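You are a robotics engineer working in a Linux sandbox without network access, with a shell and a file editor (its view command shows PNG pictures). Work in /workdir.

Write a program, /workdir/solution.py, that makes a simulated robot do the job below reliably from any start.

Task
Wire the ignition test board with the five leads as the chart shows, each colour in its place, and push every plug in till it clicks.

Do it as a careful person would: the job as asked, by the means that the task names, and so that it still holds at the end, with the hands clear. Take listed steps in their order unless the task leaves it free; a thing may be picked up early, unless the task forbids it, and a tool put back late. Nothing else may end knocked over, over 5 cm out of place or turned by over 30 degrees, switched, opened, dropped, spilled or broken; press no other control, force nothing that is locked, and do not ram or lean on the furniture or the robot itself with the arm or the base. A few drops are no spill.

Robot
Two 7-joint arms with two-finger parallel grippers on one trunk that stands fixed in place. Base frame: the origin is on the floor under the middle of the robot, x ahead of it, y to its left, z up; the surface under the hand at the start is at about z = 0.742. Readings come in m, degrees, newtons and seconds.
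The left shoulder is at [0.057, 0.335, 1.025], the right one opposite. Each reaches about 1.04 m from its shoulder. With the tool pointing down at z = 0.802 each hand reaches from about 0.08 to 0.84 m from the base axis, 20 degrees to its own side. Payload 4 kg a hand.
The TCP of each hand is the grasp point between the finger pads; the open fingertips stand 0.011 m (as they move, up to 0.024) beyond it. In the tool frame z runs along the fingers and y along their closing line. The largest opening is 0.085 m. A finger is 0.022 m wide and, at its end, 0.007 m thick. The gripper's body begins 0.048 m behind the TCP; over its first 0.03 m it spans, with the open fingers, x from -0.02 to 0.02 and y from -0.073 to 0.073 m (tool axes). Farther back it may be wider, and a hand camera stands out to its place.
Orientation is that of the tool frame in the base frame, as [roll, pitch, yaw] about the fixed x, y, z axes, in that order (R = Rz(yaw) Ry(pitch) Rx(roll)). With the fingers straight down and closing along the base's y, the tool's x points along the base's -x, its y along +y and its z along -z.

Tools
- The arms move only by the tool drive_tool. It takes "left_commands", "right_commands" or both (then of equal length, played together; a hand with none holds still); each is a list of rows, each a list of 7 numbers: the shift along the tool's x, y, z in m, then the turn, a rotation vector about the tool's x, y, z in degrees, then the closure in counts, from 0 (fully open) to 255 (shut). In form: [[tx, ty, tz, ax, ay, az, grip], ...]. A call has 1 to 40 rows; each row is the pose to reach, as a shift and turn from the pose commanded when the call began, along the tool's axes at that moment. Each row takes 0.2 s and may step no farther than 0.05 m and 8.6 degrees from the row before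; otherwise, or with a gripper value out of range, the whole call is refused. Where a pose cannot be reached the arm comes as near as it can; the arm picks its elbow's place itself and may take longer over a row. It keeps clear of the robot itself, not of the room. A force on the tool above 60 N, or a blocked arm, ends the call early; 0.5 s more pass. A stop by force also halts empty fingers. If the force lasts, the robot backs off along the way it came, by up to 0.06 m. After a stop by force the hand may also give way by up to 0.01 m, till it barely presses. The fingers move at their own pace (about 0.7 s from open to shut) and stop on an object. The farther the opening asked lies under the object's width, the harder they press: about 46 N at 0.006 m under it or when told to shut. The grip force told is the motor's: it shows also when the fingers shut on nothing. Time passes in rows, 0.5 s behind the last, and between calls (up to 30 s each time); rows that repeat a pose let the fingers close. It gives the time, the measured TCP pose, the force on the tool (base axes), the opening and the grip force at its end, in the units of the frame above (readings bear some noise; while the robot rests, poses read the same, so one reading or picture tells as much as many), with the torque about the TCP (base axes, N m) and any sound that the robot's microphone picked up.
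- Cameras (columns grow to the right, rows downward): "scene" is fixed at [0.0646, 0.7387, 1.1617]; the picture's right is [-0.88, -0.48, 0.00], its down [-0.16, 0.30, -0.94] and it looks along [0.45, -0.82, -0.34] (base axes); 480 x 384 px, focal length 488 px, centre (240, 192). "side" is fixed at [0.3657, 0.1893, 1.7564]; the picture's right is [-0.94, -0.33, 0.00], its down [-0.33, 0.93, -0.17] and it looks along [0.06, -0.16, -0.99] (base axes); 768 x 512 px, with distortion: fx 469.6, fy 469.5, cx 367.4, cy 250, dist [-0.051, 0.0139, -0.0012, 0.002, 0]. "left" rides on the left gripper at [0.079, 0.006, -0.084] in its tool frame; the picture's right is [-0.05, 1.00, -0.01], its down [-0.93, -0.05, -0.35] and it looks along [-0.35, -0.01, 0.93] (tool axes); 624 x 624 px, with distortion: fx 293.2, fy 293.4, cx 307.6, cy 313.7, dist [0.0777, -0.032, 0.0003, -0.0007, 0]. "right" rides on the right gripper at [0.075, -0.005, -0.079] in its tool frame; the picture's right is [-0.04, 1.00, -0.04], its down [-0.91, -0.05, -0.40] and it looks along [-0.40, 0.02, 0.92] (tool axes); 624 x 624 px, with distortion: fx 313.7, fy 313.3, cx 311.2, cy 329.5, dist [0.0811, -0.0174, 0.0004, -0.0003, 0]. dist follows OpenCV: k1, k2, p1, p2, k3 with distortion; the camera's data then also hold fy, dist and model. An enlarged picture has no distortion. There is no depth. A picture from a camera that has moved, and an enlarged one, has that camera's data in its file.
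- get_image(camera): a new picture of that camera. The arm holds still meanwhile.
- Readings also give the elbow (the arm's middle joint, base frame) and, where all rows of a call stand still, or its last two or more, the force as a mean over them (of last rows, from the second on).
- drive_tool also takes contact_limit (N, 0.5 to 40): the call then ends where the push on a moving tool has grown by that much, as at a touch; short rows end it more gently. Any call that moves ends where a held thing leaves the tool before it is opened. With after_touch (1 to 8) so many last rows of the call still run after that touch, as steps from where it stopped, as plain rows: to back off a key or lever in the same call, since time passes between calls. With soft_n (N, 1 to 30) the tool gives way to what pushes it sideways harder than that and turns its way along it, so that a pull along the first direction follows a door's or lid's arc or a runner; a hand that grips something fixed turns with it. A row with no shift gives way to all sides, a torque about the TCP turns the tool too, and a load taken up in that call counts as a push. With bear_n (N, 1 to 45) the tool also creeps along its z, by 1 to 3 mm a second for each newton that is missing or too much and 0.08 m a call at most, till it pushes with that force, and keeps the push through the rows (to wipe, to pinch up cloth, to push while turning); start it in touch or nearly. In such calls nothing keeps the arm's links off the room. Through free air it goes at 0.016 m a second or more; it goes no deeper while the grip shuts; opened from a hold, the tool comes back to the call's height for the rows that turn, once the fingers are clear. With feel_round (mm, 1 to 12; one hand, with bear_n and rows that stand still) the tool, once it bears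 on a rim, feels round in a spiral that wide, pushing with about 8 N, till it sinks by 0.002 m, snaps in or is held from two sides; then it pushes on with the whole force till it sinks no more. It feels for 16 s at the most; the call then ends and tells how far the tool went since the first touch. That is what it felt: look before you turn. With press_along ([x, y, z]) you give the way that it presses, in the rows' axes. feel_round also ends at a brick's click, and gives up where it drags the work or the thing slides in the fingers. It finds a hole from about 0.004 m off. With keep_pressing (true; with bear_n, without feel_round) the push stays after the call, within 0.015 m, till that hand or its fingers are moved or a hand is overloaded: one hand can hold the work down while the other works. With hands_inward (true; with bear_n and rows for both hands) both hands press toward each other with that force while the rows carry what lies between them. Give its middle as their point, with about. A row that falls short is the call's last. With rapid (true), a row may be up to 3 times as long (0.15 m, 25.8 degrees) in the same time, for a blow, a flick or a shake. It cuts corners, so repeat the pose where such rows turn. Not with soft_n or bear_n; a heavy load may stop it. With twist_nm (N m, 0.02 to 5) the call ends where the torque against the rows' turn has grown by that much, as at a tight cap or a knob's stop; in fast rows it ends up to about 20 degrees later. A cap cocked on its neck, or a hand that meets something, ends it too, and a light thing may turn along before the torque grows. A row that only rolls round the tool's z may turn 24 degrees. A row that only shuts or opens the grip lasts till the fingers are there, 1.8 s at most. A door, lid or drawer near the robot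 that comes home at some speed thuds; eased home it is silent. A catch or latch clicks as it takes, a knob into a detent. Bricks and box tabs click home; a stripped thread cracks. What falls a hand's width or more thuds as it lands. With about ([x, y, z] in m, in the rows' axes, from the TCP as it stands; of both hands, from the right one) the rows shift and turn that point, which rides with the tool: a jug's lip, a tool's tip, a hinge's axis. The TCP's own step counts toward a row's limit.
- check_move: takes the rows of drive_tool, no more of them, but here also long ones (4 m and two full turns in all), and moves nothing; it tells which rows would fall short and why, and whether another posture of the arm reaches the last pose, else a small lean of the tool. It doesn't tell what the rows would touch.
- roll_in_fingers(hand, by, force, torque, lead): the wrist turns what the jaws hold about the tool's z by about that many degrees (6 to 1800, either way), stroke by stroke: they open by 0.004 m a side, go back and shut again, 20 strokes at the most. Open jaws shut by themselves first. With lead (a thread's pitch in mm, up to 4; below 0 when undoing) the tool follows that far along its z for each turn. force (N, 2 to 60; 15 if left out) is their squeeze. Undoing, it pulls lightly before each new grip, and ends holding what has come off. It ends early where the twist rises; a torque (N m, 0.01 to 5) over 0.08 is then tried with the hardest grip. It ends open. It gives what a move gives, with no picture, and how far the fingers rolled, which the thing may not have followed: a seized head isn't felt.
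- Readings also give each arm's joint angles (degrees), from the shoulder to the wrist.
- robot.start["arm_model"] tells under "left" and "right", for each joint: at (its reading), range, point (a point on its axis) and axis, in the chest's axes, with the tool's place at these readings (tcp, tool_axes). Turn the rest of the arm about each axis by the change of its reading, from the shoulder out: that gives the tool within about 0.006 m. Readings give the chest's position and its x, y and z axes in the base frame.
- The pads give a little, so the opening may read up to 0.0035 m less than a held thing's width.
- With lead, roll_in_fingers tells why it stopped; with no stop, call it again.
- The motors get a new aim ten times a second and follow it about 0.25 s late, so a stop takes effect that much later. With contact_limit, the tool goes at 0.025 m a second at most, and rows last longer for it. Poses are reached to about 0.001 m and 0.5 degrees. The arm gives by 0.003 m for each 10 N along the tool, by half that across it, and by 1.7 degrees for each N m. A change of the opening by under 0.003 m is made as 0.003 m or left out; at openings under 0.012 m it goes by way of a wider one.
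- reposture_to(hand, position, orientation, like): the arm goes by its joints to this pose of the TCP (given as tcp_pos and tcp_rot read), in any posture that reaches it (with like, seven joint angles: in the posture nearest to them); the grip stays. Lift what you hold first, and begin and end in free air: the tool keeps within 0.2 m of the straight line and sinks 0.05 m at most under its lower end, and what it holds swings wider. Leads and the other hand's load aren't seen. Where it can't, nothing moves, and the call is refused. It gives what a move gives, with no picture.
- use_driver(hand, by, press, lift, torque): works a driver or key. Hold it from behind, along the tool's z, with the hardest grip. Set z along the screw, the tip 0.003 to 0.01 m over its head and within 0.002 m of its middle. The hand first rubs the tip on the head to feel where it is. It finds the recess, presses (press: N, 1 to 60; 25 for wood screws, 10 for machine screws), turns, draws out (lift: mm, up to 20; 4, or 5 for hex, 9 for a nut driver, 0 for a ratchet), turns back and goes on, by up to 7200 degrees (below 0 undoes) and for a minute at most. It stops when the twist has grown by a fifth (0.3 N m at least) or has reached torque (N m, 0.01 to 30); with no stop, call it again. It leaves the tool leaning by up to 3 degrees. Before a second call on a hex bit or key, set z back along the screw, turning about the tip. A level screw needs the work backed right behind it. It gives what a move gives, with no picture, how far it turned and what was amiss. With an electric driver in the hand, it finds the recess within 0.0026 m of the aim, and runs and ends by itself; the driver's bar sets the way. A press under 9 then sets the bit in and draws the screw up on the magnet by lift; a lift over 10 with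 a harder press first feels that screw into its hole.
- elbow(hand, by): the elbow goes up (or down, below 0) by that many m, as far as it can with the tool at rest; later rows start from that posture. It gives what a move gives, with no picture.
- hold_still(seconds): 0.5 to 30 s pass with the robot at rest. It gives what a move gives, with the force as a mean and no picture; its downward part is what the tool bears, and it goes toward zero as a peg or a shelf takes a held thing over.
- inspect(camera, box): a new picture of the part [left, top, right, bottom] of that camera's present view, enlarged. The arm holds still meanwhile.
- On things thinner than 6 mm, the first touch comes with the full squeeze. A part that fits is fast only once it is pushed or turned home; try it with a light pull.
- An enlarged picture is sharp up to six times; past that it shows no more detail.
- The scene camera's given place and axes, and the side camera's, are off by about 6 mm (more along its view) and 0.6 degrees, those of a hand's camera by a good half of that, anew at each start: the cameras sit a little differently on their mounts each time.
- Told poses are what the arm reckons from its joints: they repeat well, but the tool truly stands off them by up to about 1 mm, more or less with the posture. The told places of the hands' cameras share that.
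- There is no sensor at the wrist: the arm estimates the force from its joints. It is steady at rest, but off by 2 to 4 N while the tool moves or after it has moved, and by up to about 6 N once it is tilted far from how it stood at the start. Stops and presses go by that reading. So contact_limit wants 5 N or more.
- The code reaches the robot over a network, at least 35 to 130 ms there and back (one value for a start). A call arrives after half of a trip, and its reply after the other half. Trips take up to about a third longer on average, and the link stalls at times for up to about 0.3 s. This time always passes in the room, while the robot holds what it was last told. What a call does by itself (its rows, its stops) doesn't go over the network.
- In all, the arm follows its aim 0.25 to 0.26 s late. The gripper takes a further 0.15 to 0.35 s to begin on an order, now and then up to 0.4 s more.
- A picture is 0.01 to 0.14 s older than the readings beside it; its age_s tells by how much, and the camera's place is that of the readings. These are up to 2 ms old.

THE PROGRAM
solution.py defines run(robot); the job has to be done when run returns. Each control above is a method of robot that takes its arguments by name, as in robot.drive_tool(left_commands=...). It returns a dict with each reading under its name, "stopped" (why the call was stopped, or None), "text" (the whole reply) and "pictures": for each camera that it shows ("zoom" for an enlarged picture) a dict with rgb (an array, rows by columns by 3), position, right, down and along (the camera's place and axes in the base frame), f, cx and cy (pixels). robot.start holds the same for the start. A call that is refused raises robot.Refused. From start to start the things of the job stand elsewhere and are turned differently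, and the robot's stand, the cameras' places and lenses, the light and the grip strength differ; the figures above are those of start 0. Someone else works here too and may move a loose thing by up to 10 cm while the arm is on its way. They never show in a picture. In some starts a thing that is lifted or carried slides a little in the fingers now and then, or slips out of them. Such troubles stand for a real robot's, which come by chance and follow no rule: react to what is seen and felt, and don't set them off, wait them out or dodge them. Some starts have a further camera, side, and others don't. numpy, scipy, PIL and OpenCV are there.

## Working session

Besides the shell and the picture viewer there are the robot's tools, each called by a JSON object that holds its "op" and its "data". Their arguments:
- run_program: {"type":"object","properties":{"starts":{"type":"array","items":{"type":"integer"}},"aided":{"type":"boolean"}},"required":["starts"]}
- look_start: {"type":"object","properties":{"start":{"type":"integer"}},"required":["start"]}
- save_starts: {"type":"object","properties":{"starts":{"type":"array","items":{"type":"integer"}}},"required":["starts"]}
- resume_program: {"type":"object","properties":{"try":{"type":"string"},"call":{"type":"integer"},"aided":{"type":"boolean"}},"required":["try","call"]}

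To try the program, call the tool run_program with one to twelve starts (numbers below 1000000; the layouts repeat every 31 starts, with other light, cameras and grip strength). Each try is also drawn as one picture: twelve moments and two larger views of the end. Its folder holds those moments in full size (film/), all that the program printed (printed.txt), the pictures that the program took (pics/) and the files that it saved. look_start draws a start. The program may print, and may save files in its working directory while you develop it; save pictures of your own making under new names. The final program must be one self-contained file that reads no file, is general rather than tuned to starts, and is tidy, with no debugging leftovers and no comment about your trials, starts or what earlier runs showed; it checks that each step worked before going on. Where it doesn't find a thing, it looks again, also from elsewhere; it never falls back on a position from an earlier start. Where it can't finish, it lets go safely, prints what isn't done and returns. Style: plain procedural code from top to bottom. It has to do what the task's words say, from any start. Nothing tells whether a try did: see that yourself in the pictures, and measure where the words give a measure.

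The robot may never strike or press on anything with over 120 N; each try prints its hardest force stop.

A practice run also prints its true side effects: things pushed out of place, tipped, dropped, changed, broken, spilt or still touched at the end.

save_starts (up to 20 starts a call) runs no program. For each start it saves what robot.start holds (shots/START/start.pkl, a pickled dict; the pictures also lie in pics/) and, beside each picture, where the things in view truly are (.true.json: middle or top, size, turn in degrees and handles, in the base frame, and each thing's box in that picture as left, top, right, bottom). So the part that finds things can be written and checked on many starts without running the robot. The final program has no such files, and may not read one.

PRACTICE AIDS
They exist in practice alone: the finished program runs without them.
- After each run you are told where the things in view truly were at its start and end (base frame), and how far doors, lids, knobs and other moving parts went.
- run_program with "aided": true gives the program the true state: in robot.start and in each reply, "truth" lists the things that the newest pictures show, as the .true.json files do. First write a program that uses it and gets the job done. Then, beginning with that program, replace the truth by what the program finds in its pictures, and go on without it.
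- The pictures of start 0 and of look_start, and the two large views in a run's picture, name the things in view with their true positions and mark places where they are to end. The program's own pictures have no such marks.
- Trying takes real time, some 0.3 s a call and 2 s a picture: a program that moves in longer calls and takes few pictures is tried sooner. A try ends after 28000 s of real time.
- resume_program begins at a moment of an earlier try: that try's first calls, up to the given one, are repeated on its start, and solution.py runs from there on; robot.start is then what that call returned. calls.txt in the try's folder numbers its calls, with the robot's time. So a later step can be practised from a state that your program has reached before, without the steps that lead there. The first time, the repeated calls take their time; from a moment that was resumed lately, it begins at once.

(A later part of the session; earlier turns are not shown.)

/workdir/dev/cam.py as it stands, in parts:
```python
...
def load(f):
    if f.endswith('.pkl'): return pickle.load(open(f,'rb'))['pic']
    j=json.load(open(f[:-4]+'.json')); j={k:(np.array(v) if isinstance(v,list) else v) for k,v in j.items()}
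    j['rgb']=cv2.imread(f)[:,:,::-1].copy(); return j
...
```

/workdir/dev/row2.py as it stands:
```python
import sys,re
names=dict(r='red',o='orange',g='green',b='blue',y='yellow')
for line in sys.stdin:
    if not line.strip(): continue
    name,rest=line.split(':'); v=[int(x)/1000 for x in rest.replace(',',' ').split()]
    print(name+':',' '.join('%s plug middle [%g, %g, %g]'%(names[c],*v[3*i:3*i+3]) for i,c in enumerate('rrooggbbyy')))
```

View /workdir/runs/070_start6006/film.png

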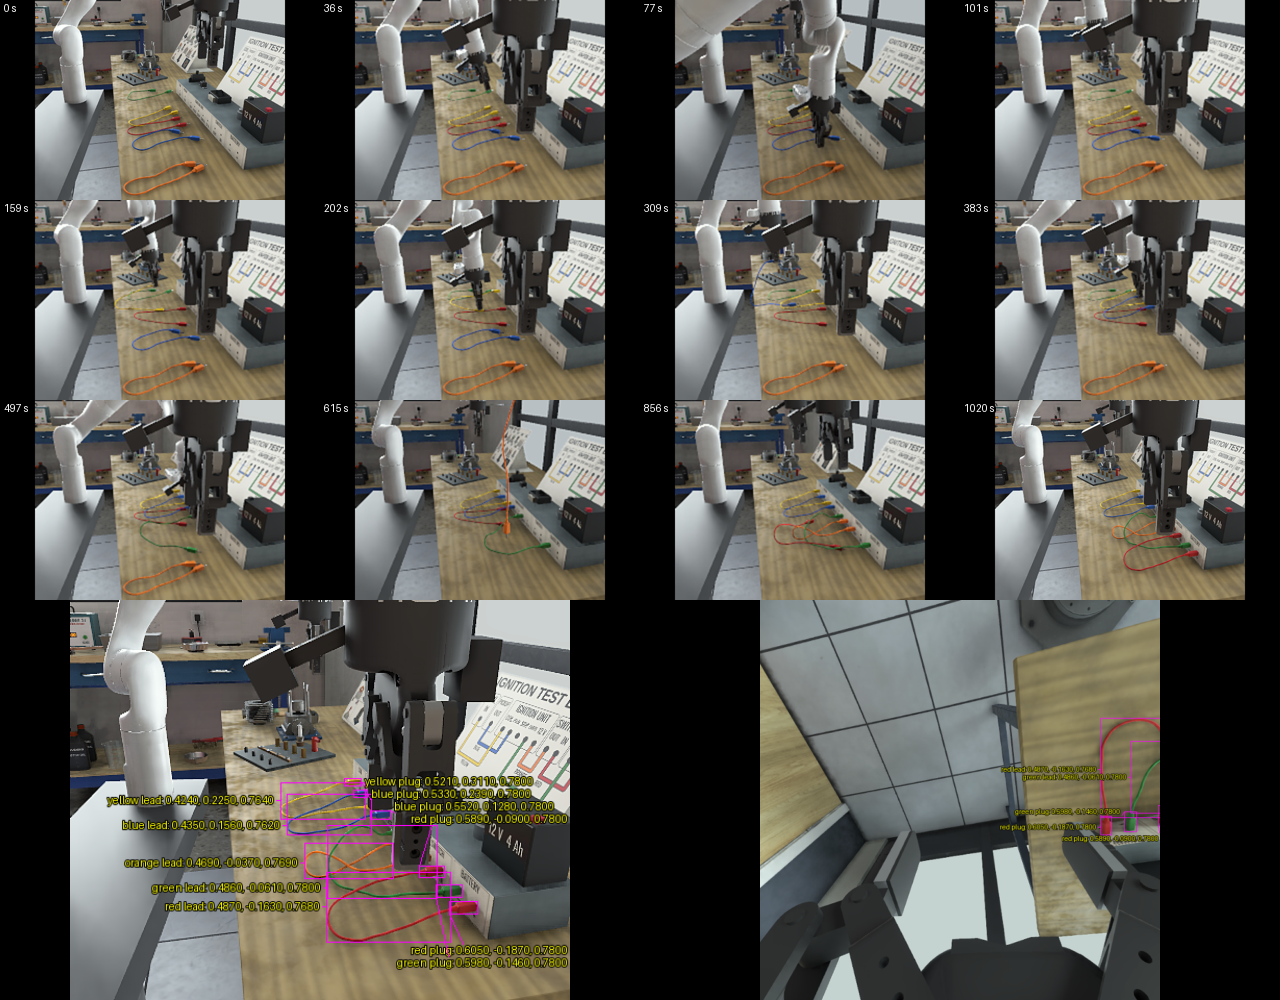

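View /workdir/runs/070_start9009/film.png

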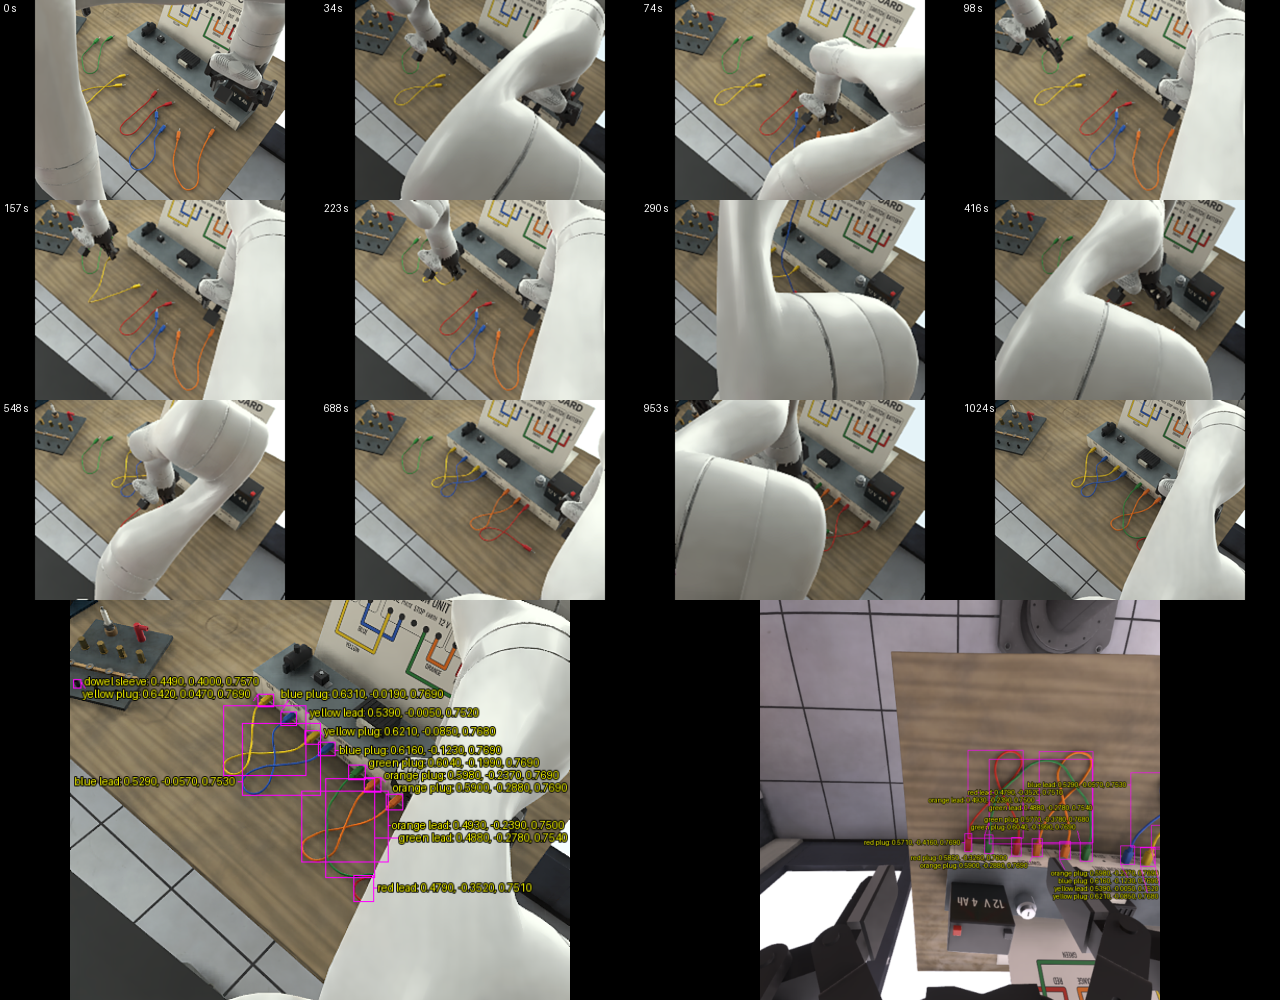

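{"op": "run_program", "data": {"starts": [11011,12012,13013,14014,15015]}}

```text
start 11011: the program ran to its end; ended at 2335 s after 1542 calls; force stops 0; side effects: none; picture: runs/071_start11011/film.png
truly, at the start (base frame, m): red lead middle [0.499, -0.044, 0.737]; red plug middle [0.602, 0.028, 0.741], turned -73.0 degrees; red plug middle [0.594, -0.04, 0.741], turned -65.0 degrees; orange lead middle [0.488, -0.283, 0.737]; orange plug middle [0.6, -0.22, 0.741], turned -76.0 degrees; orange plug middle [0.594, -0.303, 0.741], turned -70.0 degrees; green lead middle [0.397, 0.101, 0.737]; green plug middle [0.504, 0.146, 0.741], turned -80.0 degrees; green plug middle [0.513, 0.095, 0.741], turned -80.0 degrees; blue lead middle [0.554, -0.166, 0.737]; blue plug middle [0.629, -0.119, 0.741], turned -47.0 degrees; blue plug middle [0.661, -0.1, 0.741], turned -42.0 degrees; yellow lead middle [0.477, 0.121, 0.739]; yellow plug middle [0.588, 0.146, 0.741], turned -90.0 degrees; yellow plug middle [0.588, 0.094, 0.741], turned -90.0 degrees; dowel sleeve middle [0.509, 0.362, 0.752], turned -22.0 degrees
truly, at the end (base frame, m): red lead middle [0.741, -0.308, 0.747]; red plug middle [0.793, -0.197, 0.763], turned -53.0 degrees; red plug middle [0.845, -0.269, 0.763], turned -53.0 degrees; orange lead middle [0.66, -0.188, 0.745]; orange plug middle [0.769, -0.168, 0.763], turned -54.0 degrees; orange plug middle [0.739, -0.126, 0.763], turned -53.0 degrees; green lead middle [0.698, -0.22, 0.748]; green plug middle [0.822, -0.239, 0.763], turned -54.0 degrees; green plug middle [0.717, -0.096, 0.763], turned -53.0 degrees; blue lead middle [0.55, -0.045, 0.754]; blue plug middle [0.672, -0.036, 0.763], turned 127.0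 degrees; blue plug middle [0.61, 0.047, 0.763], turned -53.0 degrees; yellow lead middle [0.519, -0.011, 0.753]; yellow plug middle [0.571, 0.099, 0.763], turned -53.0 degrees; yellow plug middle [0.649, -0.006, 0.763], turned -53.0 degrees; head washer middle [0.441, 0.446, 0.753], turned -22.0 degrees
Not done: the red lead is not home in socket 11 from the left.
9 of 10 plugs are home.

start 12012: the program ran to its end; ended at 1520 s after 966 calls; force stops 0; side effects: none; picture: runs/071_start12012/film.png
truly, at the start (base frame, m): red lead middle [0.494, 0.0, 0.737]; red plug middle [0.584, -0.006, 0.739], turned -87.0 degrees; red plug middle [0.618, -0.022, 0.739], turned -92.0 degrees; orange lead middle [0.42, -0.205, 0.734]; orange plug middle [0.498, -0.097, 0.739], turned -36.0 degrees; orange plug middle [0.508, -0.172, 0.74], turned -54.0 degrees; green lead middle [0.454, 0.213, 0.736]; green plug middle [0.558, 0.265, 0.739], turned -67.0 degrees; green plug middle [0.567, 0.171, 0.739], turned -119.0 degrees; blue lead middle [0.541, -0.161, 0.736]; blue plug middle [0.637, -0.097, 0.739], turned -69.0 degrees; blue plug middle [0.656, -0.145, 0.739], turned -69.0 degrees; yellow lead middle [0.495, 0.062, 0.737]; yellow plug middle [0.589, 0.109, 0.739], turned -88.0 degrees; yellow plug middle [0.608, 0.072, 0.739], turned -39.0 degrees; long head nut middle [0.437, 0.464, 0.758], turned -82.0 degrees
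truly, at the end (base frame, m): red lead middle [0.638, -0.221, 0.75]; red plug middle [0.734, -0.158, 0.761], turned -72.0 degrees; red plug middle [0.757, -0.242, 0.761], turned -75.0 degrees; orange lead middle [0.617, -0.105, 0.75]; orange plug middle [0.724, -0.122, 0.761], turned -75.0 degrees; orange plug middle [0.71, -0.073, 0.761], turned -74.0 degrees; green lead middle [0.69, -0.146, 0.749]; green plug middle [0.7, -0.037, 0.761], turned -74.0 degrees; green plug middle [0.747, -0.207, 0.761], turned -74.0 degrees; blue lead middle [0.571, 0.054, 0.747]; blue plug middle [0.68, 0.034, 0.761], turned -74.0 degrees; blue plug middle [0.653, 0.132, 0.761], turned -68.0 degrees; yellow lead middle [0.547, 0.116, 0.747]; yellow plug middle [0.635, 0.195, 0.761], turned -74.0 degrees; yellow plug middle [0.67, 0.07, 0.761], turned -74.0 degrees; long head nut middle [0.437, 0.464, 0.758], turned -82.0 degrees
10 of 10 plugs are home.

start 13013: the program ran to its end; ended at 1184 s after 765 calls; force stops 0; side effects: none; picture: runs/071_start13013/film.png
truly, at the start (base frame, m): red lead middle [0.428, 0.064, 0.741]; red plug middle [0.485, 0.091, 0.745], turned -114.0 degrees; red plug middle [0.568, 0.074, 0.745], turned -61.0 degrees; orange lead middle [0.383, -0.226, 0.741]; orange plug middle [0.498, -0.206, 0.745], turned -107.0 degrees; orange plug middle [0.493, -0.274, 0.745], turned -92.0 degrees; green lead middle [0.367, 0.21, 0.741]; green plug middle [0.453, 0.269, 0.745], turned -73.0 degrees; green plug middle [0.488, 0.237, 0.745], turned -81.0 degrees; blue lead middle [0.431, -0.021, 0.742]; blue plug middle [0.534, -0.014, 0.745], turned -118.0 degrees; blue plug middle [0.525, -0.126, 0.745], turned -130.0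 degrees; yellow lead middle [0.368, 0.138, 0.741]; yellow plug middle [0.459, 0.214, 0.745], turned -58.0 degrees; yellow plug middle [0.488, 0.136, 0.745], turned -93.0 degrees; ignition test board middle [0.642, 0.014, 0.817], turned -96.0 degrees
truly, at the end (base frame, m): red lead middle [0.472, -0.189, 0.76]; red plug middle [0.574, -0.231, 0.768], turned 86.0 degrees; red plug middle [0.581, -0.138, 0.768], turned -94.0 degrees; orange lead middle [0.481, -0.08, 0.75]; orange plug middle [0.584, -0.098, 0.768], turned -95.0 degrees; orange plug middle [0.588, -0.044, 0.768], turned -94.0 degrees; green lead middle [0.48, -0.088, 0.755]; green plug middle [0.591, -0.005, 0.768], turned -94.0 degrees; green plug middle [0.577, -0.192, 0.768], turned -94.0 degrees; blue lead middle [0.499, 0.137, 0.764]; blue plug middle [0.597, 0.074, 0.768], turned -95.0 degrees; blue plug middle [0.606, 0.183, 0.768], turned -63.0 degrees; yellow lead middle [0.497, 0.191, 0.751]; yellow plug middle [0.611, 0.252, 0.768], turned -94.0 degrees; yellow plug middle [0.6, 0.114, 0.768], turned -95.0 degrees; long head nut middle [0.487, 0.499, 0.762], turned -104.0 degrees
10 of 10 plugs are home.

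start 14014: the program ran to its end; ended at 1066 s after 667 calls; force stops 0; side effects: none; picture: runs/071_start14014/film.png
truly, at the start (base frame, m): red lead middle [0.427, -0.086, 0.746]; red plug middle [0.524, -0.126, 0.748], turned -133.0 degrees; red plug middle [0.513, -0.175, 0.748], turned -138.0 degrees; orange lead middle [0.323, -0.304, 0.744]; orange plug middle [0.454, -0.298, 0.748], turned -102.0 degrees; orange plug middle [0.41, -0.34, 0.748], turned -88.0 degrees; green lead middle [0.466, 0.043, 0.744]; green plug middle [0.549, 0.146, 0.748], turned -39.0 degrees; green plug middle [0.567, 0.053, 0.748], turned -36.0 degrees; blue lead middle [0.416, -0.176, 0.744]; blue plug middle [0.485, -0.276, 0.748], turned -162.0 degrees; blue plug middle [0.451, -0.27, 0.748], turned -132.0 degrees; yellow lead middle [0.399, -0.018, 0.745]; yellow plug middle [0.53, -0.03, 0.748], turned -105.0 degrees; yellow plug middle [0.478, -0.029, 0.748], turned -81.0 degrees; ignition test board middle [0.613, -0.134, 0.816], turned -97.0 degrees
truly, at the end (base frame, m): red lead middle [0.413, -0.311, 0.755]; red plug middle [0.528, -0.273, 0.77], turned -97.0 degrees; red plug middle [0.517, -0.36, 0.77], turned -97.0 degrees; orange lead middle [0.433, -0.209, 0.752]; orange plug middle [0.533, -0.236, 0.77], turned -98.0 degrees; orange plug middle [0.54, -0.185, 0.77], turned -97.0 degrees; green lead middle [0.431, -0.215, 0.756]; green plug middle [0.545, -0.148, 0.77], turned -97.0 degrees; green plug middle [0.522, -0.323, 0.77], turned -97.0 degrees; blue lead middle [0.463, 0.001, 0.758]; blue plug middle [0.554, -0.075, 0.77], turned -98.0 degrees; blue plug middle [0.567, 0.027, 0.77], turned -98.0 degrees; yellow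 lead middle [0.493, 0.076, 0.764]; yellow plug middle [0.559, -0.038, 0.77], turned -98.0 degrees; yellow plug middle [0.576, 0.091, 0.77], turned 75.0 degrees; dowel sleeve middle [0.44, 0.412, 0.76], turned -131.0 degrees
10 of 10 plugs are home.

start 15015: the program ran to its end; ended at 1244 s after 739 calls; force stops 0; side effects: none; picture: runs/071_start15015/film.png
truly, at the start (base frame, m): red lead middle [0.366, -0.027, 0.746]; red plug middle [0.49, -0.044, 0.749], turned -109.0 degrees; red plug middle [0.455, -0.085, 0.749], turned -102.0 degrees; orange lead middle [0.331, -0.197, 0.745]; orange plug middle [0.436, -0.254, 0.749], turned -121.0 degrees; orange plug middle [0.413, -0.271, 0.749], turned -128.0 degrees; green lead middle [0.351, 0.176, 0.746]; green plug middle [0.47, 0.196, 0.749], turned -92.0 degrees; green plug middle [0.459, 0.157, 0.749], turned -83.0 degrees; blue lead middle [0.385, -0.106, 0.746]; blue plug middle [0.496, -0.14, 0.749], turned -117.0 degrees; blue plug middle [0.473, -0.186, 0.749], turned -121.0 degrees; yellow lead middle [0.393, 0.115, 0.746]; yellow plug middle [0.504, 0.101, 0.749], turned -113.0 degrees; yellow plug middle [0.495, 0.049, 0.749], turned -114.0 degrees; ignition test board middle [0.627, -0.032, 0.821], turned -102.0 degrees
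truly, at the end (base frame, m): red lead middle [0.418, -0.189, 0.758]; red plug middle [0.525, -0.172, 0.772], turned -101.0 degrees; red plug middle [0.506, -0.264, 0.772], turned -102.0 degrees; orange lead middle [0.429, -0.093, 0.753]; orange plug middle [0.545, -0.081, 0.772], turned -102.0 degrees; orange plug middle [0.534, -0.134, 0.772], turned -102.0 degrees; green lead middle [0.443, -0.111, 0.759]; green plug middle [0.515, -0.225, 0.773], turned -102.0 degrees; green plug middle [0.553, -0.042, 0.772], turned -86.0 degrees; blue lead middle [0.478, 0.113, 0.769]; blue plug middle [0.569, 0.035, 0.772], turned -102.0 degrees; blue plug middle [0.59, 0.141, 0.772], turned -95.0 degrees; yellow lead middle [0.496, 0.16, 0.755]; yellow plug middle [0.576, 0.074, 0.772], turned -102.0 degrees; yellow plug middle [0.605, 0.209, 0.772], turned -102.0 degrees; dowel sleeve middle [0.518, 0.451, 0.761], turned -80.0 degrees
10 of 10 plugs are home.
```

```bash
cd /workdir && python3 dev/row2.py <<E | python3 dev/row.py
11011: 793 -197 763, 845 -269 763, 769 -168 763, 739 -126 763, 822 -239 763, 717 -96 763, 672 -36 763, 610 47 763, 571 99 763, 649 -6 763
12012: 734 -158 761, 757 -242 761, 724 -122 761, 710 -73 761, 700 -37 761, 747 -207 761, 680 34 761, 653 132 761, 635 195 761, 670 70 761
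13013: 574 -231 768, 581 -138 768, 584 -98 768, 588 -44 768, 591 -5 768, 577 -192 768, 597 74 768, 606 183 768, 611 252 768, 600 114 768
14014: 528 -273 770, 517 -360 770, 533 -236 770, 540 -185 770, 545 -148 770, 522 -323 770, 554 -75 770, 567 27 770, 559 -38 770, 576 91 770
15015: 525 -172 772, 506 -264 772, 545 -81 772, 534 -134 772, 515 -225 773, 553 -42 772, 569 35 772, 590 141 772, 576 74 772, 605 209 772
E
cp solution.py dev/solution_v14_final.py; ls runs/071_start11011; cat runs/071_start11011/printed.txt; ls runs/071_start11011/pics | wc -l; head -5 runs/071_start11011/calls.txt; ls shots | head -40
```

```text
11011 order True size 0.937 in mm [-0.2  0.  -0.3  0.2  0.5  0.2 -0.8  1.1 -0.7 -0.1] max other 0.4
12012 order True size 0.926 in mm [-0.2  0.2 -0.1 -0.1  0.1  0.   0.3  0.3 -0.4 -0.1] max other 0.5
13013 order True size 0.989 in mm [ 0.1  0.4 -0.3 -0.2 -0.2 -0.2 -0.   0.   0.2  0.2] max other 0.5
14014 order True size 0.929 in mm [ 0.2 -0.4  0.  -0.1  0.4  0.2 -0.2 -0.3  0.2 -0. ] max other 0.4
15015 order True size 0.985 in mm [ 0.3 -0.6 -0.7  0.4  0.4  0.5  0.5 -0.6  0.4 -0.5] max other 0.8
calls.txt
film
film.png
pics
printed.txt
solution.py
Not done: the red lead is not home in socket 11 from the left.
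9 of 10 plugs are home.
760
1 0.1 s get_image
2 0.2 s get_image
3 12.5 s reposture_to
4 24.4 s reposture_to
5 24.5 s inspect
0
1
10
11
12
13
14
15
2
3
4
5
6
7
8
9
```

View /workdir/runs/071_start11011/film.png

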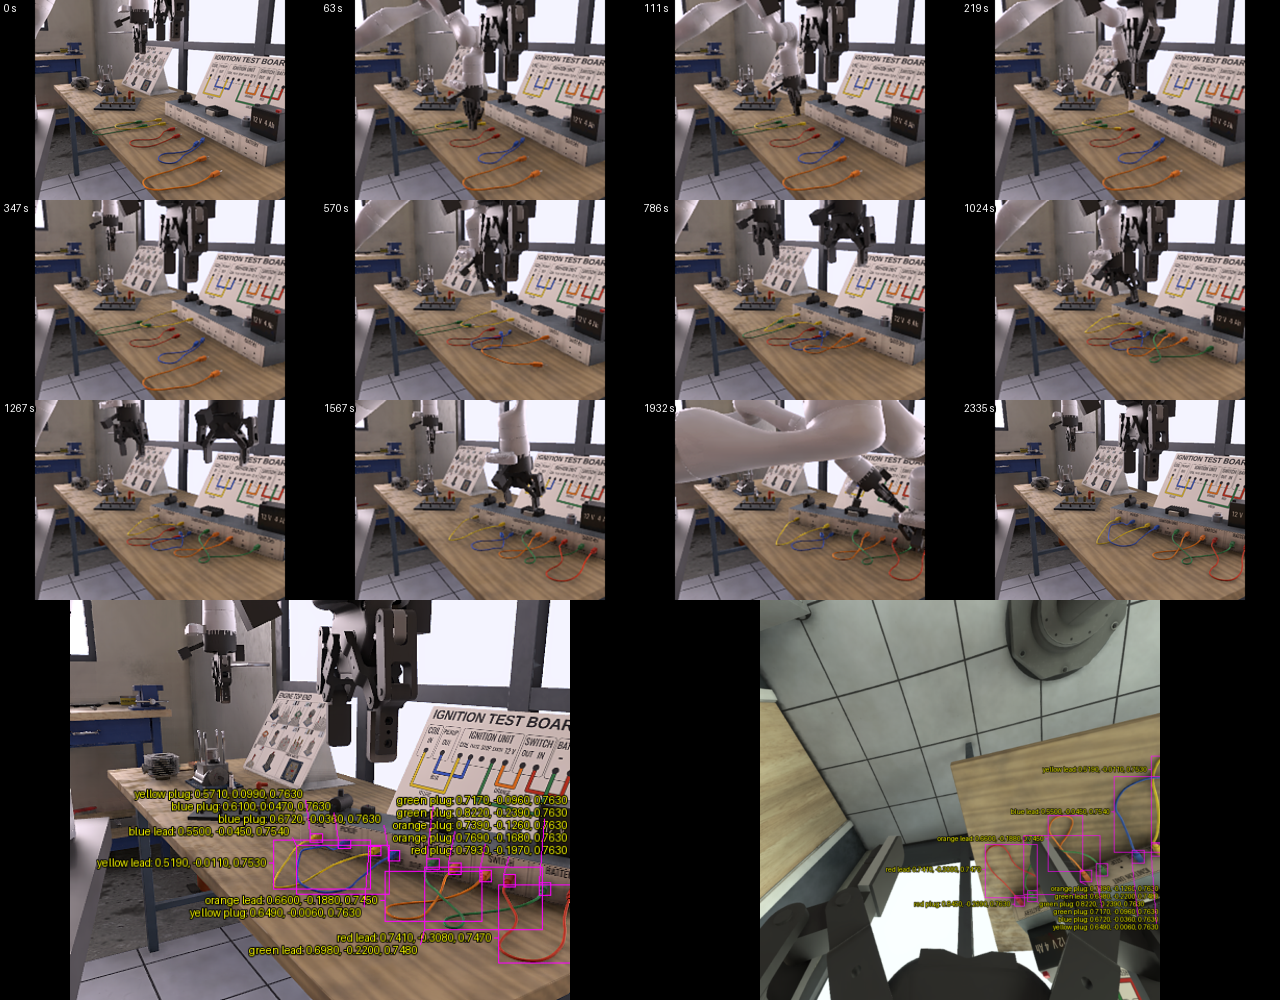

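{"op": "save_starts", "data": {"starts": [11011,12012,9009]}}

```text
shots/11011: start.pkl, pics/000_scene.true.json, pics/000_right.true.json, pics/000_left.true.json, pics/000_side.true.json
shots/12012: start.pkl, pics/000_scene.true.json, pics/000_right.true.json, pics/000_left.true.json, pics/000_side.true.json
shots/9009: start.pkl, pics/000_scene.true.json, pics/000_right.true.json, pics/000_left.true.json, pics/000_side.true.json
```

```bash
cd /workdir && cat src/60_insert.py src/90_main.py | grep -v '#DEV$'
```

```text
# ---------------------------------------------------------------- plugging in

def pin_pose(job, held, socket, offset):
    """The hand's pose with the plug square to the board and its pin's end offset from a socket."""
    board = job["board"]
    axes = tool_axes(board[3], lean_of(held))
    return socket_points(board)[socket] + frame(board[3]) @ offset - axes @ held["pin"], axes


def sits_well(job, held):
    """Whether the plug can go home as it is held, before the fingers meet the board."""
    corner = np.array([-PAD_HALF, 0, FINGERTIP])
    free = (held["pin"] - corner) @ held["axes"][:, 0] - PIN_LENGTH * job["board"][4]
    return 2 < lean_of(held) < 33 and free > 0 and held["middle"][2] < FINGERTIP + 0.002


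def look_at_held(job, hand, held):
    tcp, axes = pose_of(job, hand)
    return look_at(job, hand, tcp + axes @ (held["middle"] + held["pin"]) / 2, 0.039)


def locate_socket(job, hand, held, socket):
    """Bring the pin before a socket, placing the board by what this hand sees. Gives the last picture."""
    camera_side = job["camera"][hand]["mount"][0][1] + job["correction"][hand][0]
    board = np.r_[job["board"][:2], job["table"], job["board"][3:]]
    sightings = []
    for offset, near in (([-0.04, 0.02, 0.11], False), ([-0.035, 0.38 * camera_side, 0.01], True),
                         ([-0.012, 0.3 * camera_side, 0], True)):
        caution = {"contact_limit": 6} if near and not sightings else {}
        arrived = move(job, hand, [pin_pose(job, held, socket, offset)], 0.015, **caution)
        view = look_at_held(job, hand, held) if near else look_at(job, hand, socket_points(board)[socket], 0.11)
        sightings += [seen for seen in match_holes(view, job["board"], 0.004 if sightings else 0.008)
                      if seen[2] not in job["seated"]]
        if sightings:
            job["board"] = fit_board(board, sightings, np.array([0.005, 0.005, 0.0008, 0.5, 0]))
        elif near:
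            return None
    return view if arrived and any(seen[2] == socket for seen in sightings) else None


def holding_poses(job, hand, socket):
    """Poses in which this hand's shut fingers stand on the front of the board's top, near a socket first.

    For a further push on a board that slides, they may stand in its middle to get nearer to the push's line.
    """
    board, lean, intos = job["board"], 4, (0.032, 0.026, 0.02)
    if socket in job["seated"] and job["slides"]:
        lean, intos = np.degrees(np.arcsin(-job["aim"][OTHER[hand]][1][2, 0])) - 3, intos + (0.05, 0.07, 0.08)
    pusher = cKDTree(hand_at(insertion_pose(job, socket, lean)))
    stances = []
    for tilt, turn in itertools.product((14, 22, 30, 38, 46), (45, 65, 85, 30)):
        axes = tool_axes(board[3] - turn * SIDES[hand], tilt)
        tcp = PAD_HALF * np.sin(np.radians(tilt)) * UP - FINGERTIP * axes[:, 2]
        stances.append((tcp, axes, hand_at((tcp, axes), 0)))
    lefts = np.arange(*CASE[:, 1] + [0.015, -0.015], 0.007)
    offered = []
    for left in sorted(lefts, key=lambda left: abs(left - SOCKETS[socket] - 0.045 * SIDES[hand])):
        if any(abs(left - other) < 0.03 for other in offered) or len(offered) > 5:
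            continue
        for into, (tcp, axes, outside) in itertools.product(intos, stances):
            spot = from_board(board, board[4] * np.array([into, left, CASE[1, 2]]))
            if (stretch(job, hand, (spot + tcp + 0.03 * UP, axes)) < WRIST_REACH - 0.025
                    and board_clearance(job, spot + outside, PARTS) > 0.005
                    and pusher.query(spot + outside - 0.008 * heading(board[3]))[0].min() > 0.015):
                offered.append(left)
                yield spot + tcp, axes
                break


def touch_board(job, hand, socket):
    """Set this hand's shut fingers on the board, beside a socket. They hold it only if they felt its top."""
    job["grip"][hand] = 255
    for point, axes in holding_poses(job, hand, socket):
        if travel(job, hand, (point + 0.03 * UP, axes)):
            stopped = not drive(job, hand, [(point - 0.008 * UP, axes)], 0.003, contact_limit=6)
            if pose_of(job, hand)[0][2] < point[2] + 0.005:
                job["hold"] = 1 if stopped or pose_of(job, hand)[0][2] > point[2] - 0.004 else 0
                job["hold_idle"], job["drawn"] = force_of(job, hand), 0.0
                return


def hold_board(job, hand, force):
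    """If this hand is on the board, it keeps pressing it down and toward the robot, at least so hard.

    Where a lighter hold shows that it pulls less than its fingers' friction allows, it also draws back a little.
    """
    if not 0 < job["hold"] < force:
        return
    yaw = job["board"][3]
    pull, _, down = (force_of(job, hand) - job["hold_idle"]) @ frame(yaw)
    job["hold"] = force
    job["drawn"] = np.clip(HOLD_FRICTION - pull / down, 0, 0.45) * force / DRAW_STIFFNESS if down > 10 else 0.0
    for rows in (1 if down > 10 else 3, 4, 3):
        point, axes = job["aim"][hand]
        if drive(job, hand, [(point - job["drawn"] * heading(yaw), axes)] * rows, bear_n=force, keep_pressing=True,
                 press_along=(-heading(yaw, HOLD_SLOPE) @ axes).tolist()) or job["knocked"]:
            break
        job["drawn"], job["aim"][OTHER[hand]] = 0.0, pose_of(job, OTHER[hand])


def pin_place(job, hand, pin, socket):
    """Where the pin's end is from a socket's mouth: (in, to the left, up)."""
    tcp, axes = pose_of(job, hand)
    return (tcp + axes @ pin - socket_points(job["board"])[socket]) @ frame(job["board"][3])


def popped(job):
    return "pop" in job["heard"]


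def clicked(job):
    return ("snap" in job["heard"] or "click" in job["heard"]) and not popped(job)


def ease_off(job, hand, idle, **options):
    """Lessen the push on the plug to a few newtons, without ever pulling on it."""
    inward = heading(job["board"][3])
    point, axes = job["aim"][hand]
    strains = [point - pose_of(job, hand)[0], (idle - force_of(job, hand)) / PUSH_STIFFNESS]
    excess = max((strains @ inward).min() - 4 / PUSH_STIFFNESS, 0)
    drive(job, hand, [(point - part * excess * inward, axes) for part in (0.5, 1, 1)], 0.05, **options)


def stop_pushing(job, hand, idle):
    """Ease the push on the plug. A hand that holds the board comes off it in step with that."""
    helper = OTHER[hand]
    if not job["hold"]:
        ease_off(job, hand, idle)
        return
    point, axes = job["aim"][helper]
    away = (heading(job["board"][3], HOLD_SLOPE) * job["hold"] / HOLD_STIFFNESS
            + heading(job["board"][3]) * job["drawn"])
    rows = [row_to((point, axes), (point + shift, axes), 255)
            for shift in (0.7 * away, away + 0.015 * UP, away + 0.04 * UP)]
    ease_off(job, hand, idle, **{helper + "_commands": rows})
    job["hold"], job["aim"][helper] = 0, pose_of(job, helper)


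def feel_for_hole(job, hand, pin, idle):
    """Feel round on the socket's rim till the pin sinks in, then set the plug square and free of strain."""
    ease_off(job, hand, idle)
    square = job["aim"][hand][1]
    drive(job, hand, [job["aim"][hand]] * 6, bear_n=9, feel_round=4,
          press_along=(heading(job["board"][3]) @ square).tolist())
    tcp, axes = pose_of(job, hand)
    job["aim"][hand] = tcp + (idle - force_of(job, hand)) / PUSH_STIFFNESS, axes
    drive(job, hand, [(tcp + (axes - square) @ pin, square)])


def push(job, hand, pin, socket, idle):
    """Push on stroke by stroke, rocking a tight plug a little, till it clicks or goes no farther."""
    inward, across, _ = frame(job["board"][3]).T
    for _ in range(24):
        force, depth, home = (idle - force_of(job, hand)) @ inward, pin_place(job, hand, pin, socket)[0], clicked(job)
        if force > (18 if home else 46 if depth > PAST_RIM else 24) or depth > PAST_SEAT:
            return
        if force > 12 and not home:
            hold_board(job, OTHER[hand], FIRM_HOLD)
        point, axes = job["aim"][hand]
        stroke = []
        for pitch in (0, 1.5, 3, 1.5, 0, -1.5, 0.25) if force > 19 else (0.25,):
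            turned = Rotation.from_rotvec(-pitch * across, degrees=True).as_matrix() @ axes
            stroke.append((point + (axes - turned) @ pin + 0.0027 * inward + 0.0003 * UP, turned))
        if job["knocked"] or not drive(job, hand, stroke, 0.0015) or home:
            return


def enter(job, hand, pin, socket):
    """Set the pin into a socket's mouth; if it meets the rim, once more and a little higher.

    Gives the force read before, or None if the hand was knocked aside.
    """
    inward = heading(job["board"][3])
    for rise in (0.0002, 0.001):
        trim(job, hand, socket_points(job["board"])[socket] - 0.003 * inward + rise * UP, pin, 0.0005)
        idle = force_of(job, hand)
        point, axes = job["aim"][hand]
        drive(job, hand, [(point + 0.011 * inward, axes)], 0.0015, contact_limit=10)
        place = pin_place(job, hand, pin, socket)
        if place[0] < -0.005 or np.linalg.norm(place[1:]) > 0.005:
            return None
        if place[0] > ON_RIM:
            break
    return idle


def push_home(job, hand, pin, socket, idle):
    """Push a plug on till it clicks. Where the board gives way, the other hand comes and holds it."""
    inward, helper = heading(job["board"][3]), OTHER[hand]
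    job["heard"], job["knocked"] = "", False
    if job["slides"] > 3 or socket in job["seated"]:
        touch_board(job, helper, socket)
    for least in (ON_RIM, PAST_RIM, PAST_RIM):
        hold_board(job, helper, LIGHT_HOLD)
        if socket not in job["seated"] and pin_place(job, hand, pin, socket)[0] < least and not job["knocked"]:
            feel_for_hole(job, hand, pin, idle)
        push(job, hand, pin, socket, idle)
        force, depth = (idle - force_of(job, hand)) @ inward, pin_place(job, hand, pin, socket)[0]
        gives_way = depth > PAST_SEAT and force > 4 and job["hold"] < FIRM_HOLD
        if clicked(job) or job["knocked"] or depth > PAST_RIM and not gives_way:
            break
        if gives_way:
            job["slides"], job["board_in_doubt"] = job["slides"] + (2 if force < 14 else 1), True
            job["board"][:3] += (depth - PIN_LENGTH / 2) * inward
            hold_board(job, helper, FIRM_HOLD)
            if not job["hold"]:
                ease_off(job, hand, idle)
                touch_board(job, helper, socket)
            if not job["hold"]:
                break
    job["full_presses"][socket] += socket in job["seated"] and force > 40
    stop_pushing(job, hand, idle)
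    if clicked(job):
        job["home"].add(socket)
    job["board_in_doubt"] |= not clicked(job) or job["knocked"] or pin_place(job, hand, pin, socket)[0] > PAST_SEAT


def insert(job, hand, pin, socket):
    """Put the held plug into the socket before it. False if it stayed out, and is drawn back."""
    idle = enter(job, hand, pin, socket)
    if idle is not None:
        push_home(job, hand, pin, socket, idle)
        is_in = PAST_RIM < pin_place(job, hand, pin, socket)[0] < PAST_SEAT
        if clicked(job) or is_in and not popped(job) and not job["knocked"]:
            return True
    job["board_in_doubt"] = True
    point, axes = job["aim"][hand]
    return not drive(job, hand, [(point - 0.025 * heading(job["board"][3]), axes)], 0.003, contact_limit=8)


def has_slid(job, hand, view, held):
    """Whether the plug sits otherwise in the fingers than it did."""
    seen = fit_held(job, label_colours(job, view), held, with_pin=False)
    tcp, axes = view["tool"]
    pins = tcp + [held["pin"], seen["pin"]] @ axes.T
    slid = np.linalg.norm(np.diff(project(view, pins), axis=0)) / pixels_per_metre(view, pins[0])
    return slid > 0.0012 or not holds_body(job, hand)


def plug_in(job, hand, held, socket, other_end):
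    """Take the held plug to a socket and push it in, or else lay it down. The hand ends empty."""
    standoff = [-0.085, 0, 0.035]
    goal = pin_pose(job, held, socket, standoff)
    far_socket = sum(job["chart"][COLOURS[held["colour"]]]) - socket
    arrived = (other_end is None and lay_out(job, hand, held["colour"], goal, far_socket)
               or carry(job, hand, goal, other_end))
    for _ in range(3):
        seen = arrived and not job["board_in_doubt"] and held_plug(job, hand, held)
        if not seen or not sits_well(job, seen):
            break
        held = seen
        view = locate_socket(job, hand, held, socket)
        if view is None:
            job["board_in_doubt"] = True
            break
        if not has_slid(job, hand, view, held):
            move(job, hand, [pin_pose(job, held, socket, [-0.003, 0, 0])])
            if insert(job, hand, held["pin"], socket):
                job["seated"][socket] = held["colour"]
                let_go(job, hand, then=0)
                rest(job, OTHER[hand])
                return
        rest(job, OTHER[hand])
        arrived = move(job, hand, [pin_pose(job, held, socket, standoff)], 0.015)
    if job["reading"][hand + "_width"] > 0.001:
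        lay_down(job, hand, pin_pose(job, held, socket, standoff)[0], [hand], other_end, tilt=laying_tilt(held))
    else:
        let_go(job, hand)


def press_in(job, socket, middle):
    """Push again on a plug that stands out of its socket, holding its body or, in turn, its tail."""
    board, hand = job["board"], pusher_for(job, socket)
    inward = heading(board[3])
    job["presses"][socket] += 1
    back = 0.004 if job["presses"][socket] % 2 else BODY_HALF * board[4] + PAD_HALF + 0.002
    rest(job, OTHER[hand])
    for tilt in (24, 33, 14):
        grip = {"tip": middle - back * inward - 0.007 * UP, "axes": tool_axes(board[3], tilt), "opening": 0.025}
        if hover(job, hand, grip):
            if (close_on(job, hand, grip) or 0) > 0.003:
                tcp, axes = pose_of(job, hand)
                pin = (middle + (BODY_HALF + PIN_LENGTH) * board[4] * inward - tcp) @ axes
                push_home(job, hand, pin, socket, force_of(job, hand))
            let_go(job, hand, then=0)
            rest(job, OTHER[hand])
            return


def seated_plug(job, hand, socket):
    """The middle of the plug in a socket as this hand's camera sees it, or None."""
    board = job["board"]
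    inward = heading(board[3])
    middle = socket_points(board)[socket] - BODY_HALF * board[4] * inward
    view = label_colours(job, look_at(job, hand, middle, 0.04))

    def doubts(pose):
        return np.r_[(pose[:3] - middle) @ frame(board[3]) / [0.01, 0.003, 0.0003],
                     (pose[3:] - [board[3], 0, 20]) / [2, 1, 40]]

    guesses = [{"colour": job["seated"][socket], "pose": np.r_[middle + depth * inward, board[3], 0, roll]}
               for depth in (0, -0.006, 0.006) for roll in (0, 45)]
    best = max((fit_plug(job, [view], guess, doubts, with_pin=False) for guess in guesses),
               key=lambda fit: fit["support"])
    return best["pose"][:3] if best["support"] > 0.3 else None


def seated_plugs(job):
    """The middles of the plugs that are seen in their sockets."""
    board, middles = job["board"], {}
    for hand, side in SIDES.items():
        rest(job, OTHER[hand])
        job["grip"][hand] = 0
        pose = from_board(board, [-0.06, 0.02 + 0.135 * side, 0.18]), tool_axes(board[3], 8)
        travel(job, hand, within_reach(job, hand, pose))
        for socket in job["seated"]:
            if (SOCKETS[socket] - 0.02) * side > 0:
                middles[socket] = seated_plug(job, hand, socket)
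    return {socket: middle for socket, middle in middles.items() if middle is not None}


def standing_out(board, middle):
    return -to_board(board, middle)[0] - BODY_HALF * board[4]


def board_by_plugs(job, middles):
    """The board whose face fits the row of the latched plugs."""
    def changed(change):
        return job["board"] + np.r_[0.004 * change[0] * heading(job["board"][3]), change[1], 0]

    def misses(change):
        return np.r_[[1000 * standing_out(changed(change), middles[socket])
                      for socket in job["home"] & set(middles)], change]

    return changed(least_squares(misses, [0, 0], loss="soft_l1").x)


def check_seats(job):
    """Press again on each plug, unless it stands in the row and has clicked or withstood a full push."""
    for _ in range(3):
        middles = seated_plugs(job)
        row = board_by_plugs(job, middles)
        if len(middles) < 4 or np.abs(socket_points(row) - socket_points(job["board"])).max() < 0.004:
            break
        job["board"] = row
    if len(job["seated"]) - len(middles) > 2:
        job["board_in_doubt"] = True
        return
    job["seated"] = {socket: job["seated"][socket] for socket in middles}
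    allowed = {socket: min(0.0007 * count, 0.002) for socket, count in enumerate(job["full_presses"]) if count}
    allowed.update({socket: 0.0035 for socket in job["home"]})
    job["home"] = {socket for socket, middle in middles.items() if standing_out(row, middle) < allowed.get(socket, -1)}
    for socket in unlatched(job):
        press_in(job, socket, middles[socket])


def unlatched(job):
    """The sockets whose plugs are in, but still want pressing."""
    return [socket for socket in job["seated"] if socket not in job["home"] and job["presses"][socket] < 6]


# ---------------------------------------------------------------- the job

def begin(robot):
    start = robot.start
    job = {"robot": robot, "reading": start, "heard": "", "aim": {}, "camera": {}, "shoulder": {},
           "grip": {hand: 0 for hand in SIDES}, "correction": {hand: np.zeros(6) for hand in SIDES},
           "tip_offset": {hand: 0.0 for hand in SIDES}, "wood": np.array([120.0, 100.0, 70.0]),
           "seated": {}, "home": set(), "presses": [0] * len(SOCKETS), "full_presses": [0] * len(SOCKETS),
           "setbacks": [], "hold": 0, "slides": 0, "knocked": False, "board_in_doubt": False}
    for hand in SIDES:
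        tcp, axes = job["aim"][hand] = pose_of(job, hand)
        view = job["camera"][hand] = look(job, hand)
        view["mount"] = (view["told"][0] - tcp) @ axes, view["told"][1] @ axes
        job["shoulder"][hand] = np.add(start["chest position"], start["arm_model"][hand]["point"][1])
    return job


def prepare(job):
    """Calibrate the cameras, find the board and read its chart. Gives what went wrong, if anything."""
    for hand in SIDES:
        reset_posture(job, hand)
    for hand in SIDES:
        for yaw in (30, -30, 0):
            if calibrate(job, hand):
                break
            travel(job, hand, (rest_pose(hand)[0], tool_axes(yaw, -15)))
    if not find_board(job):
        return "the board's sockets were not found"
    job["chart"] = read_chart(job)
    if job["chart"] is None:
        return "the chart could not be read"
    overview(job)
    for hand in SIDES:
        feel_table(job, hand)
    return None


def free_sockets(job, colour):
    return [socket for socket in job["chart"][COLOURS[colour]] if socket not in job["seated"]]


def note_setback(job, plug, kind):
    job["setbacks"].append((plug["colour"], plug["pose"][:2], kind))


def setbacks(job, plug, kind):
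    """How often this has gone wrong with a plug where it now lies."""
    return sum(colour == plug["colour"] and what == kind and np.linalg.norm(place - plug["pose"][:2]) < 0.009
               for colour, place, what in job["setbacks"])


def loose_plugs(job, colour):
    plugs = [plug for plug in job["scene"]["plugs"] if plug["colour"] == colour
             and not is_seated(job, plug) and setbacks(job, plug, "unseen") < 2]
    plugs.sort(key=lambda plug: 0.4 * setbacks(job, plug, "unseen") - plug["score"])
    return plugs[:len(free_sockets(job, colour))]


def seated_end(job, colour):
    """The plug of this lead that is in the board already, or None."""
    board = job["board"]
    middles = socket_points(board) - BODY_HALF * board[4] * heading(board[3])
    return next(({"colour": colour, "pose": np.r_[middles[socket], board[3], 0, 0]}
                 for socket, seated in job["seated"].items() if seated == colour), None)


def best_move(job, colour):
    """The easiest way to take a plug of this lead to one of its sockets: (cost, plug, socket, hand)."""
    moves = []
    for plug in loose_plugs(job, colour):
        for socket in free_sockets(job, colour):
            for hand in SIDES:
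                grip = plan_grip(job, hand, plug, job["scene"]["beads"], socket, 0)
                cost = 0 if grip else 9
                grip = grip or plan_grip(job, hand, plug, job["scene"]["beads"], None, 0)
                cost += min(grip["cost"], 4 + grip["cost"] / 30) if grip else 9
                cost += 4 * setbacks(job, plug, "blocked") + 2 * setbacks(job, plug, "missed")
                cost += 12 * np.linalg.norm(plug["pose"][:3] - socket_points(job["board"])[socket])
                cost += 3 * np.linalg.norm(plug["pose"][:3] - job["shoulder"][hand])
                cost += push_effort(job, hand, socket)
                moves.append((cost, plug, socket, hand))
    return min(moves, key=lambda move: move[0], default=(40, None, None, None))


def hindrance(job, colour):
    """How much this lead, once plugged in, would be in the way: a wide bow leaves room inside it."""
    board = job["board"]
    ends = SOCKETS[job["chart"][COLOURS[colour]]] * board[4]
    cost = -15 * np.ptp(ends)
    for other in set(range(len(COLOURS))) - {colour}:
        places = [to_board(board, plug["pose"][:3]) for plug in loose_plugs(job, other)]
        cost += 0.7 * sum(into > -0.2 and np.abs(ends - left).min() < 0.035 for into, left, _ in places) ** 2
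    return cost


def work_on(job, colour):
    """One go at a lead: seat a plug of it, or make one easier to grip."""
    _, plug, socket, hand = best_move(job, colour)
    seated = seated_end(job, colour)
    other_end = seated["pose"][:3] if seated else None
    if plug is None:
        end = seated or cord_end(job, colour)
        if end:
            draw_clear(job, end, free_sockets(job, colour)[0], other_end, from_far_end=True)
        return
    seen = measure_plug(job, hand, plug)
    if seen is None:
        note_setback(job, plug, "unseen")
        return
    pin = from_plug(seen["pose"], [BODY_HALF + PIN_LENGTH / 2, 0, 0])
    for own in free_sockets(job, colour):
        if np.linalg.norm(pin - socket_points(job["board"])[own]) < 0.012:
            job["seated"][own] = colour
            return
    for target in (socket, None):
        grip = plan_grip(job, hand, seen, job["scene"]["beads"], target)
        if grip and grip["blocked"] < 3 + 8 * max(setbacks(job, plug, "blocked") - 1, 0) \
                and setbacks(job, plug, "missed") % 3 < 2:
            held = pick_up(job, hand, seen, grip)
            if held is None:
                note_setback(job, plug, "missed")
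            elif target is not None:
                plug_in(job, hand, held, socket, other_end)
            elif seated:
                lay_down(job, hand, seen["pose"][:3], {hand, pusher_for(job, socket)}, other_end,
                         tilt=laying_tilt(held))
            else:
                spread_out(job, hand, colour, socket, tilt=laying_tilt(held))
            return
    note_setback(job, plug, "missed" if setbacks(job, plug, "missed") % 3 == 2 else "blocked")
    if best_move(job, colour)[1] is plug or setbacks(job, plug, "blocked") != 1:
        draw_clear(job, seen, socket, other_end)


def wire(job):
    """Work on the leads, one after the other, till all plugs are seen to be home."""
    goes = np.zeros(len(COLOURS))
    shifts = [(0, 0), (0, 0), (-0.04, 0.07), (0.04, -0.07)]
    fruitless = most = lost = 0
    for _ in range(60):
        disturbed = job["board_in_doubt"] or job["knocked"] or popped(job)
        if disturbed:
            job["heard"], job["knocked"] = "", False
            lost = 0 if find_board(job) else lost + 1
        if lost > 2:
            return
        if disturbed and job["seated"] or unlatched(job) or len(job["seated"]) == 2 * len(COLOURS):
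            check_seats(job)
        if unlatched(job) or job["board_in_doubt"]:
            continue
        unfinished = [colour for colour in range(len(COLOURS)) if free_sockets(job, colour)]
        if not unfinished or fruitless > 15:
            return
        overview(job, shifts[fruitless % len(shifts)])
        if not disturbed and not board_stands(job):
            job["board_in_doubt"] = True
            continue
        colour = min(unfinished, key=lambda colour: best_move(job, colour)[0] / 2 + hindrance(job, colour)
                     + 20 * len(free_sockets(job, colour)) + goes[colour] ** 2)
        work_on(job, colour)
        job["board"][2] = job["table"]
        fruitless, goes[colour] = (0, 0) if len(job["seated"]) > most else (fruitless + 1, goes[colour] + 1)
        most = max(len(job["seated"]), most)


def run(robot):
    job = begin(robot)
    trouble = prepare(job)
    if trouble is None:
        wire(job)
    for hand in sorted(SIDES, key=lambda hand: job["aim"][hand][0][2]):
        job["grip"][hand] = 0
        rest(job, hand)
    if trouble:
        print(f"Not done: no lead is plugged in, because {trouble}.")
        return
    for colour, sockets in job["chart"].items():
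        for socket in set(sockets) - job["home"]:
            print(f"Not done: the {colour} lead is not home in socket {socket + 1} from the left.")
    print(f"{len(job['home'])} of {2 * len(COLOURS)} plugs are home.")
```

```bash
cd /workdir && for s in 11011 12012 9009; do echo == $s; python3 - <<E
import json,glob
for f in glob.glob('shots/$s/pics/*.true.json'):
    d=json.load(open(f))
    it=d if isinstance(d,list) else d.get('things',d)
    for t in it:
        if 'board' in str(t)[:80]: print(f, t)
E
done; cat dev/moved.py; cat dev/row2.py; cat dev/row.py; ls runs/071_start11011/film; grep -v "inspect\|get_image\|check_move" runs/071_start11011/calls.txt | tail -5
```

```text
== 11011
== 12012
== 9009
import sys,pickle,glob,numpy as np
for d in sys.argv[1:]:
    try: st,C=pickle.load(open(d+'/calls.pkl','rb'))
    except Exception: continue
    last={};out=[]
    first=next((i for i,c in enumerate(C) if c[0]=='drive_tool' and any(k.endswith('commands') and v[-1][6]==255 for k,v in c[1].items())),len(C))
    for i,r in enumerate([st]+[c[2] for c in C]):
        if not isinstance(r,dict) or not r.get('pictures'): continue
        for t in r.get('truth') or []:
            n=t['name']
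            if 'plug' in n or ('lead' in n and i>first) or 'centre' not in t: continue
            if n in last and np.linalg.norm(np.subtract(t['centre'],last[n]))>0.006: out.append('%d %s %.0f'%(i,n,1000*np.linalg.norm(np.subtract(t['centre'],last[n]))))
            last[n]=t['centre']
    print(d[5:],len(C),out[:6])
import sys,re
names=dict(r='red',o='orange',g='green',b='blue',y='yellow')
for line in sys.stdin:
    if not line.strip(): continue
    name,rest=line.split(':'); v=[int(x)/1000 for x in rest.replace(',',' ').split()]
    print(name+':',' '.join('%s plug middle [%g, %g, %g]'%(names[c],*v[3*i:3*i+3]) for i,c in enumerate('rrooggbbyy')))
import sys,re,numpy as np
S=np.array([260,190,120,80,40,0,-40,-95,-135,-190,-230])/1000
want=dict(zip([0,1,2,3,5,6,7,8,9,10],"yellow blue yellow blue green orange orange red green red".split()))
for line in sys.stdin:
    if not line.strip(): continue
    name=line.split(':')[0]
    P=[(m[0],np.array([float(v) for v in m[1].split(',')])) for m in re.findall(r'(\w+) plug middle \[([^\]]*)\]',line)]
    P.sort(key=lambda p:-p[1][1])
    ok=[p[0] for p in P]==list(want.values())
    X=np.array([p[1] for p in P]); s=S[list(want)]
    A=np.c_[s,np.ones(10)]; c=np.linalg.lstsq(A,X,rcond=None)[0]; r=X-A@c
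    d=c[0]/np.linalg.norm(c[0]); n=np.array([d[1],-d[0],0])
    print(name,'order',ok,'size %.3f'%np.linalg.norm(c[0]),'in mm',np.round(r@n*1000,1),'max other %.1f'%(1000*max(abs(r@d).max(),abs(r[:,2]).max())))
00_0s.png
01_63s.png
02_111s.png
03_219s.png
04_347s.png
05_570s.png
06_786s.png
07_1024s.png
08_1267s.png
09_1567s.png
10_1932s.png
11_2335s.png
1524 2314.6 s drive_tool
1526 2319.3 s drive_tool
1532 2324.5 s drive_tool
1534 2329.0 s drive_tool
1542 2334.7 s drive_tool
```

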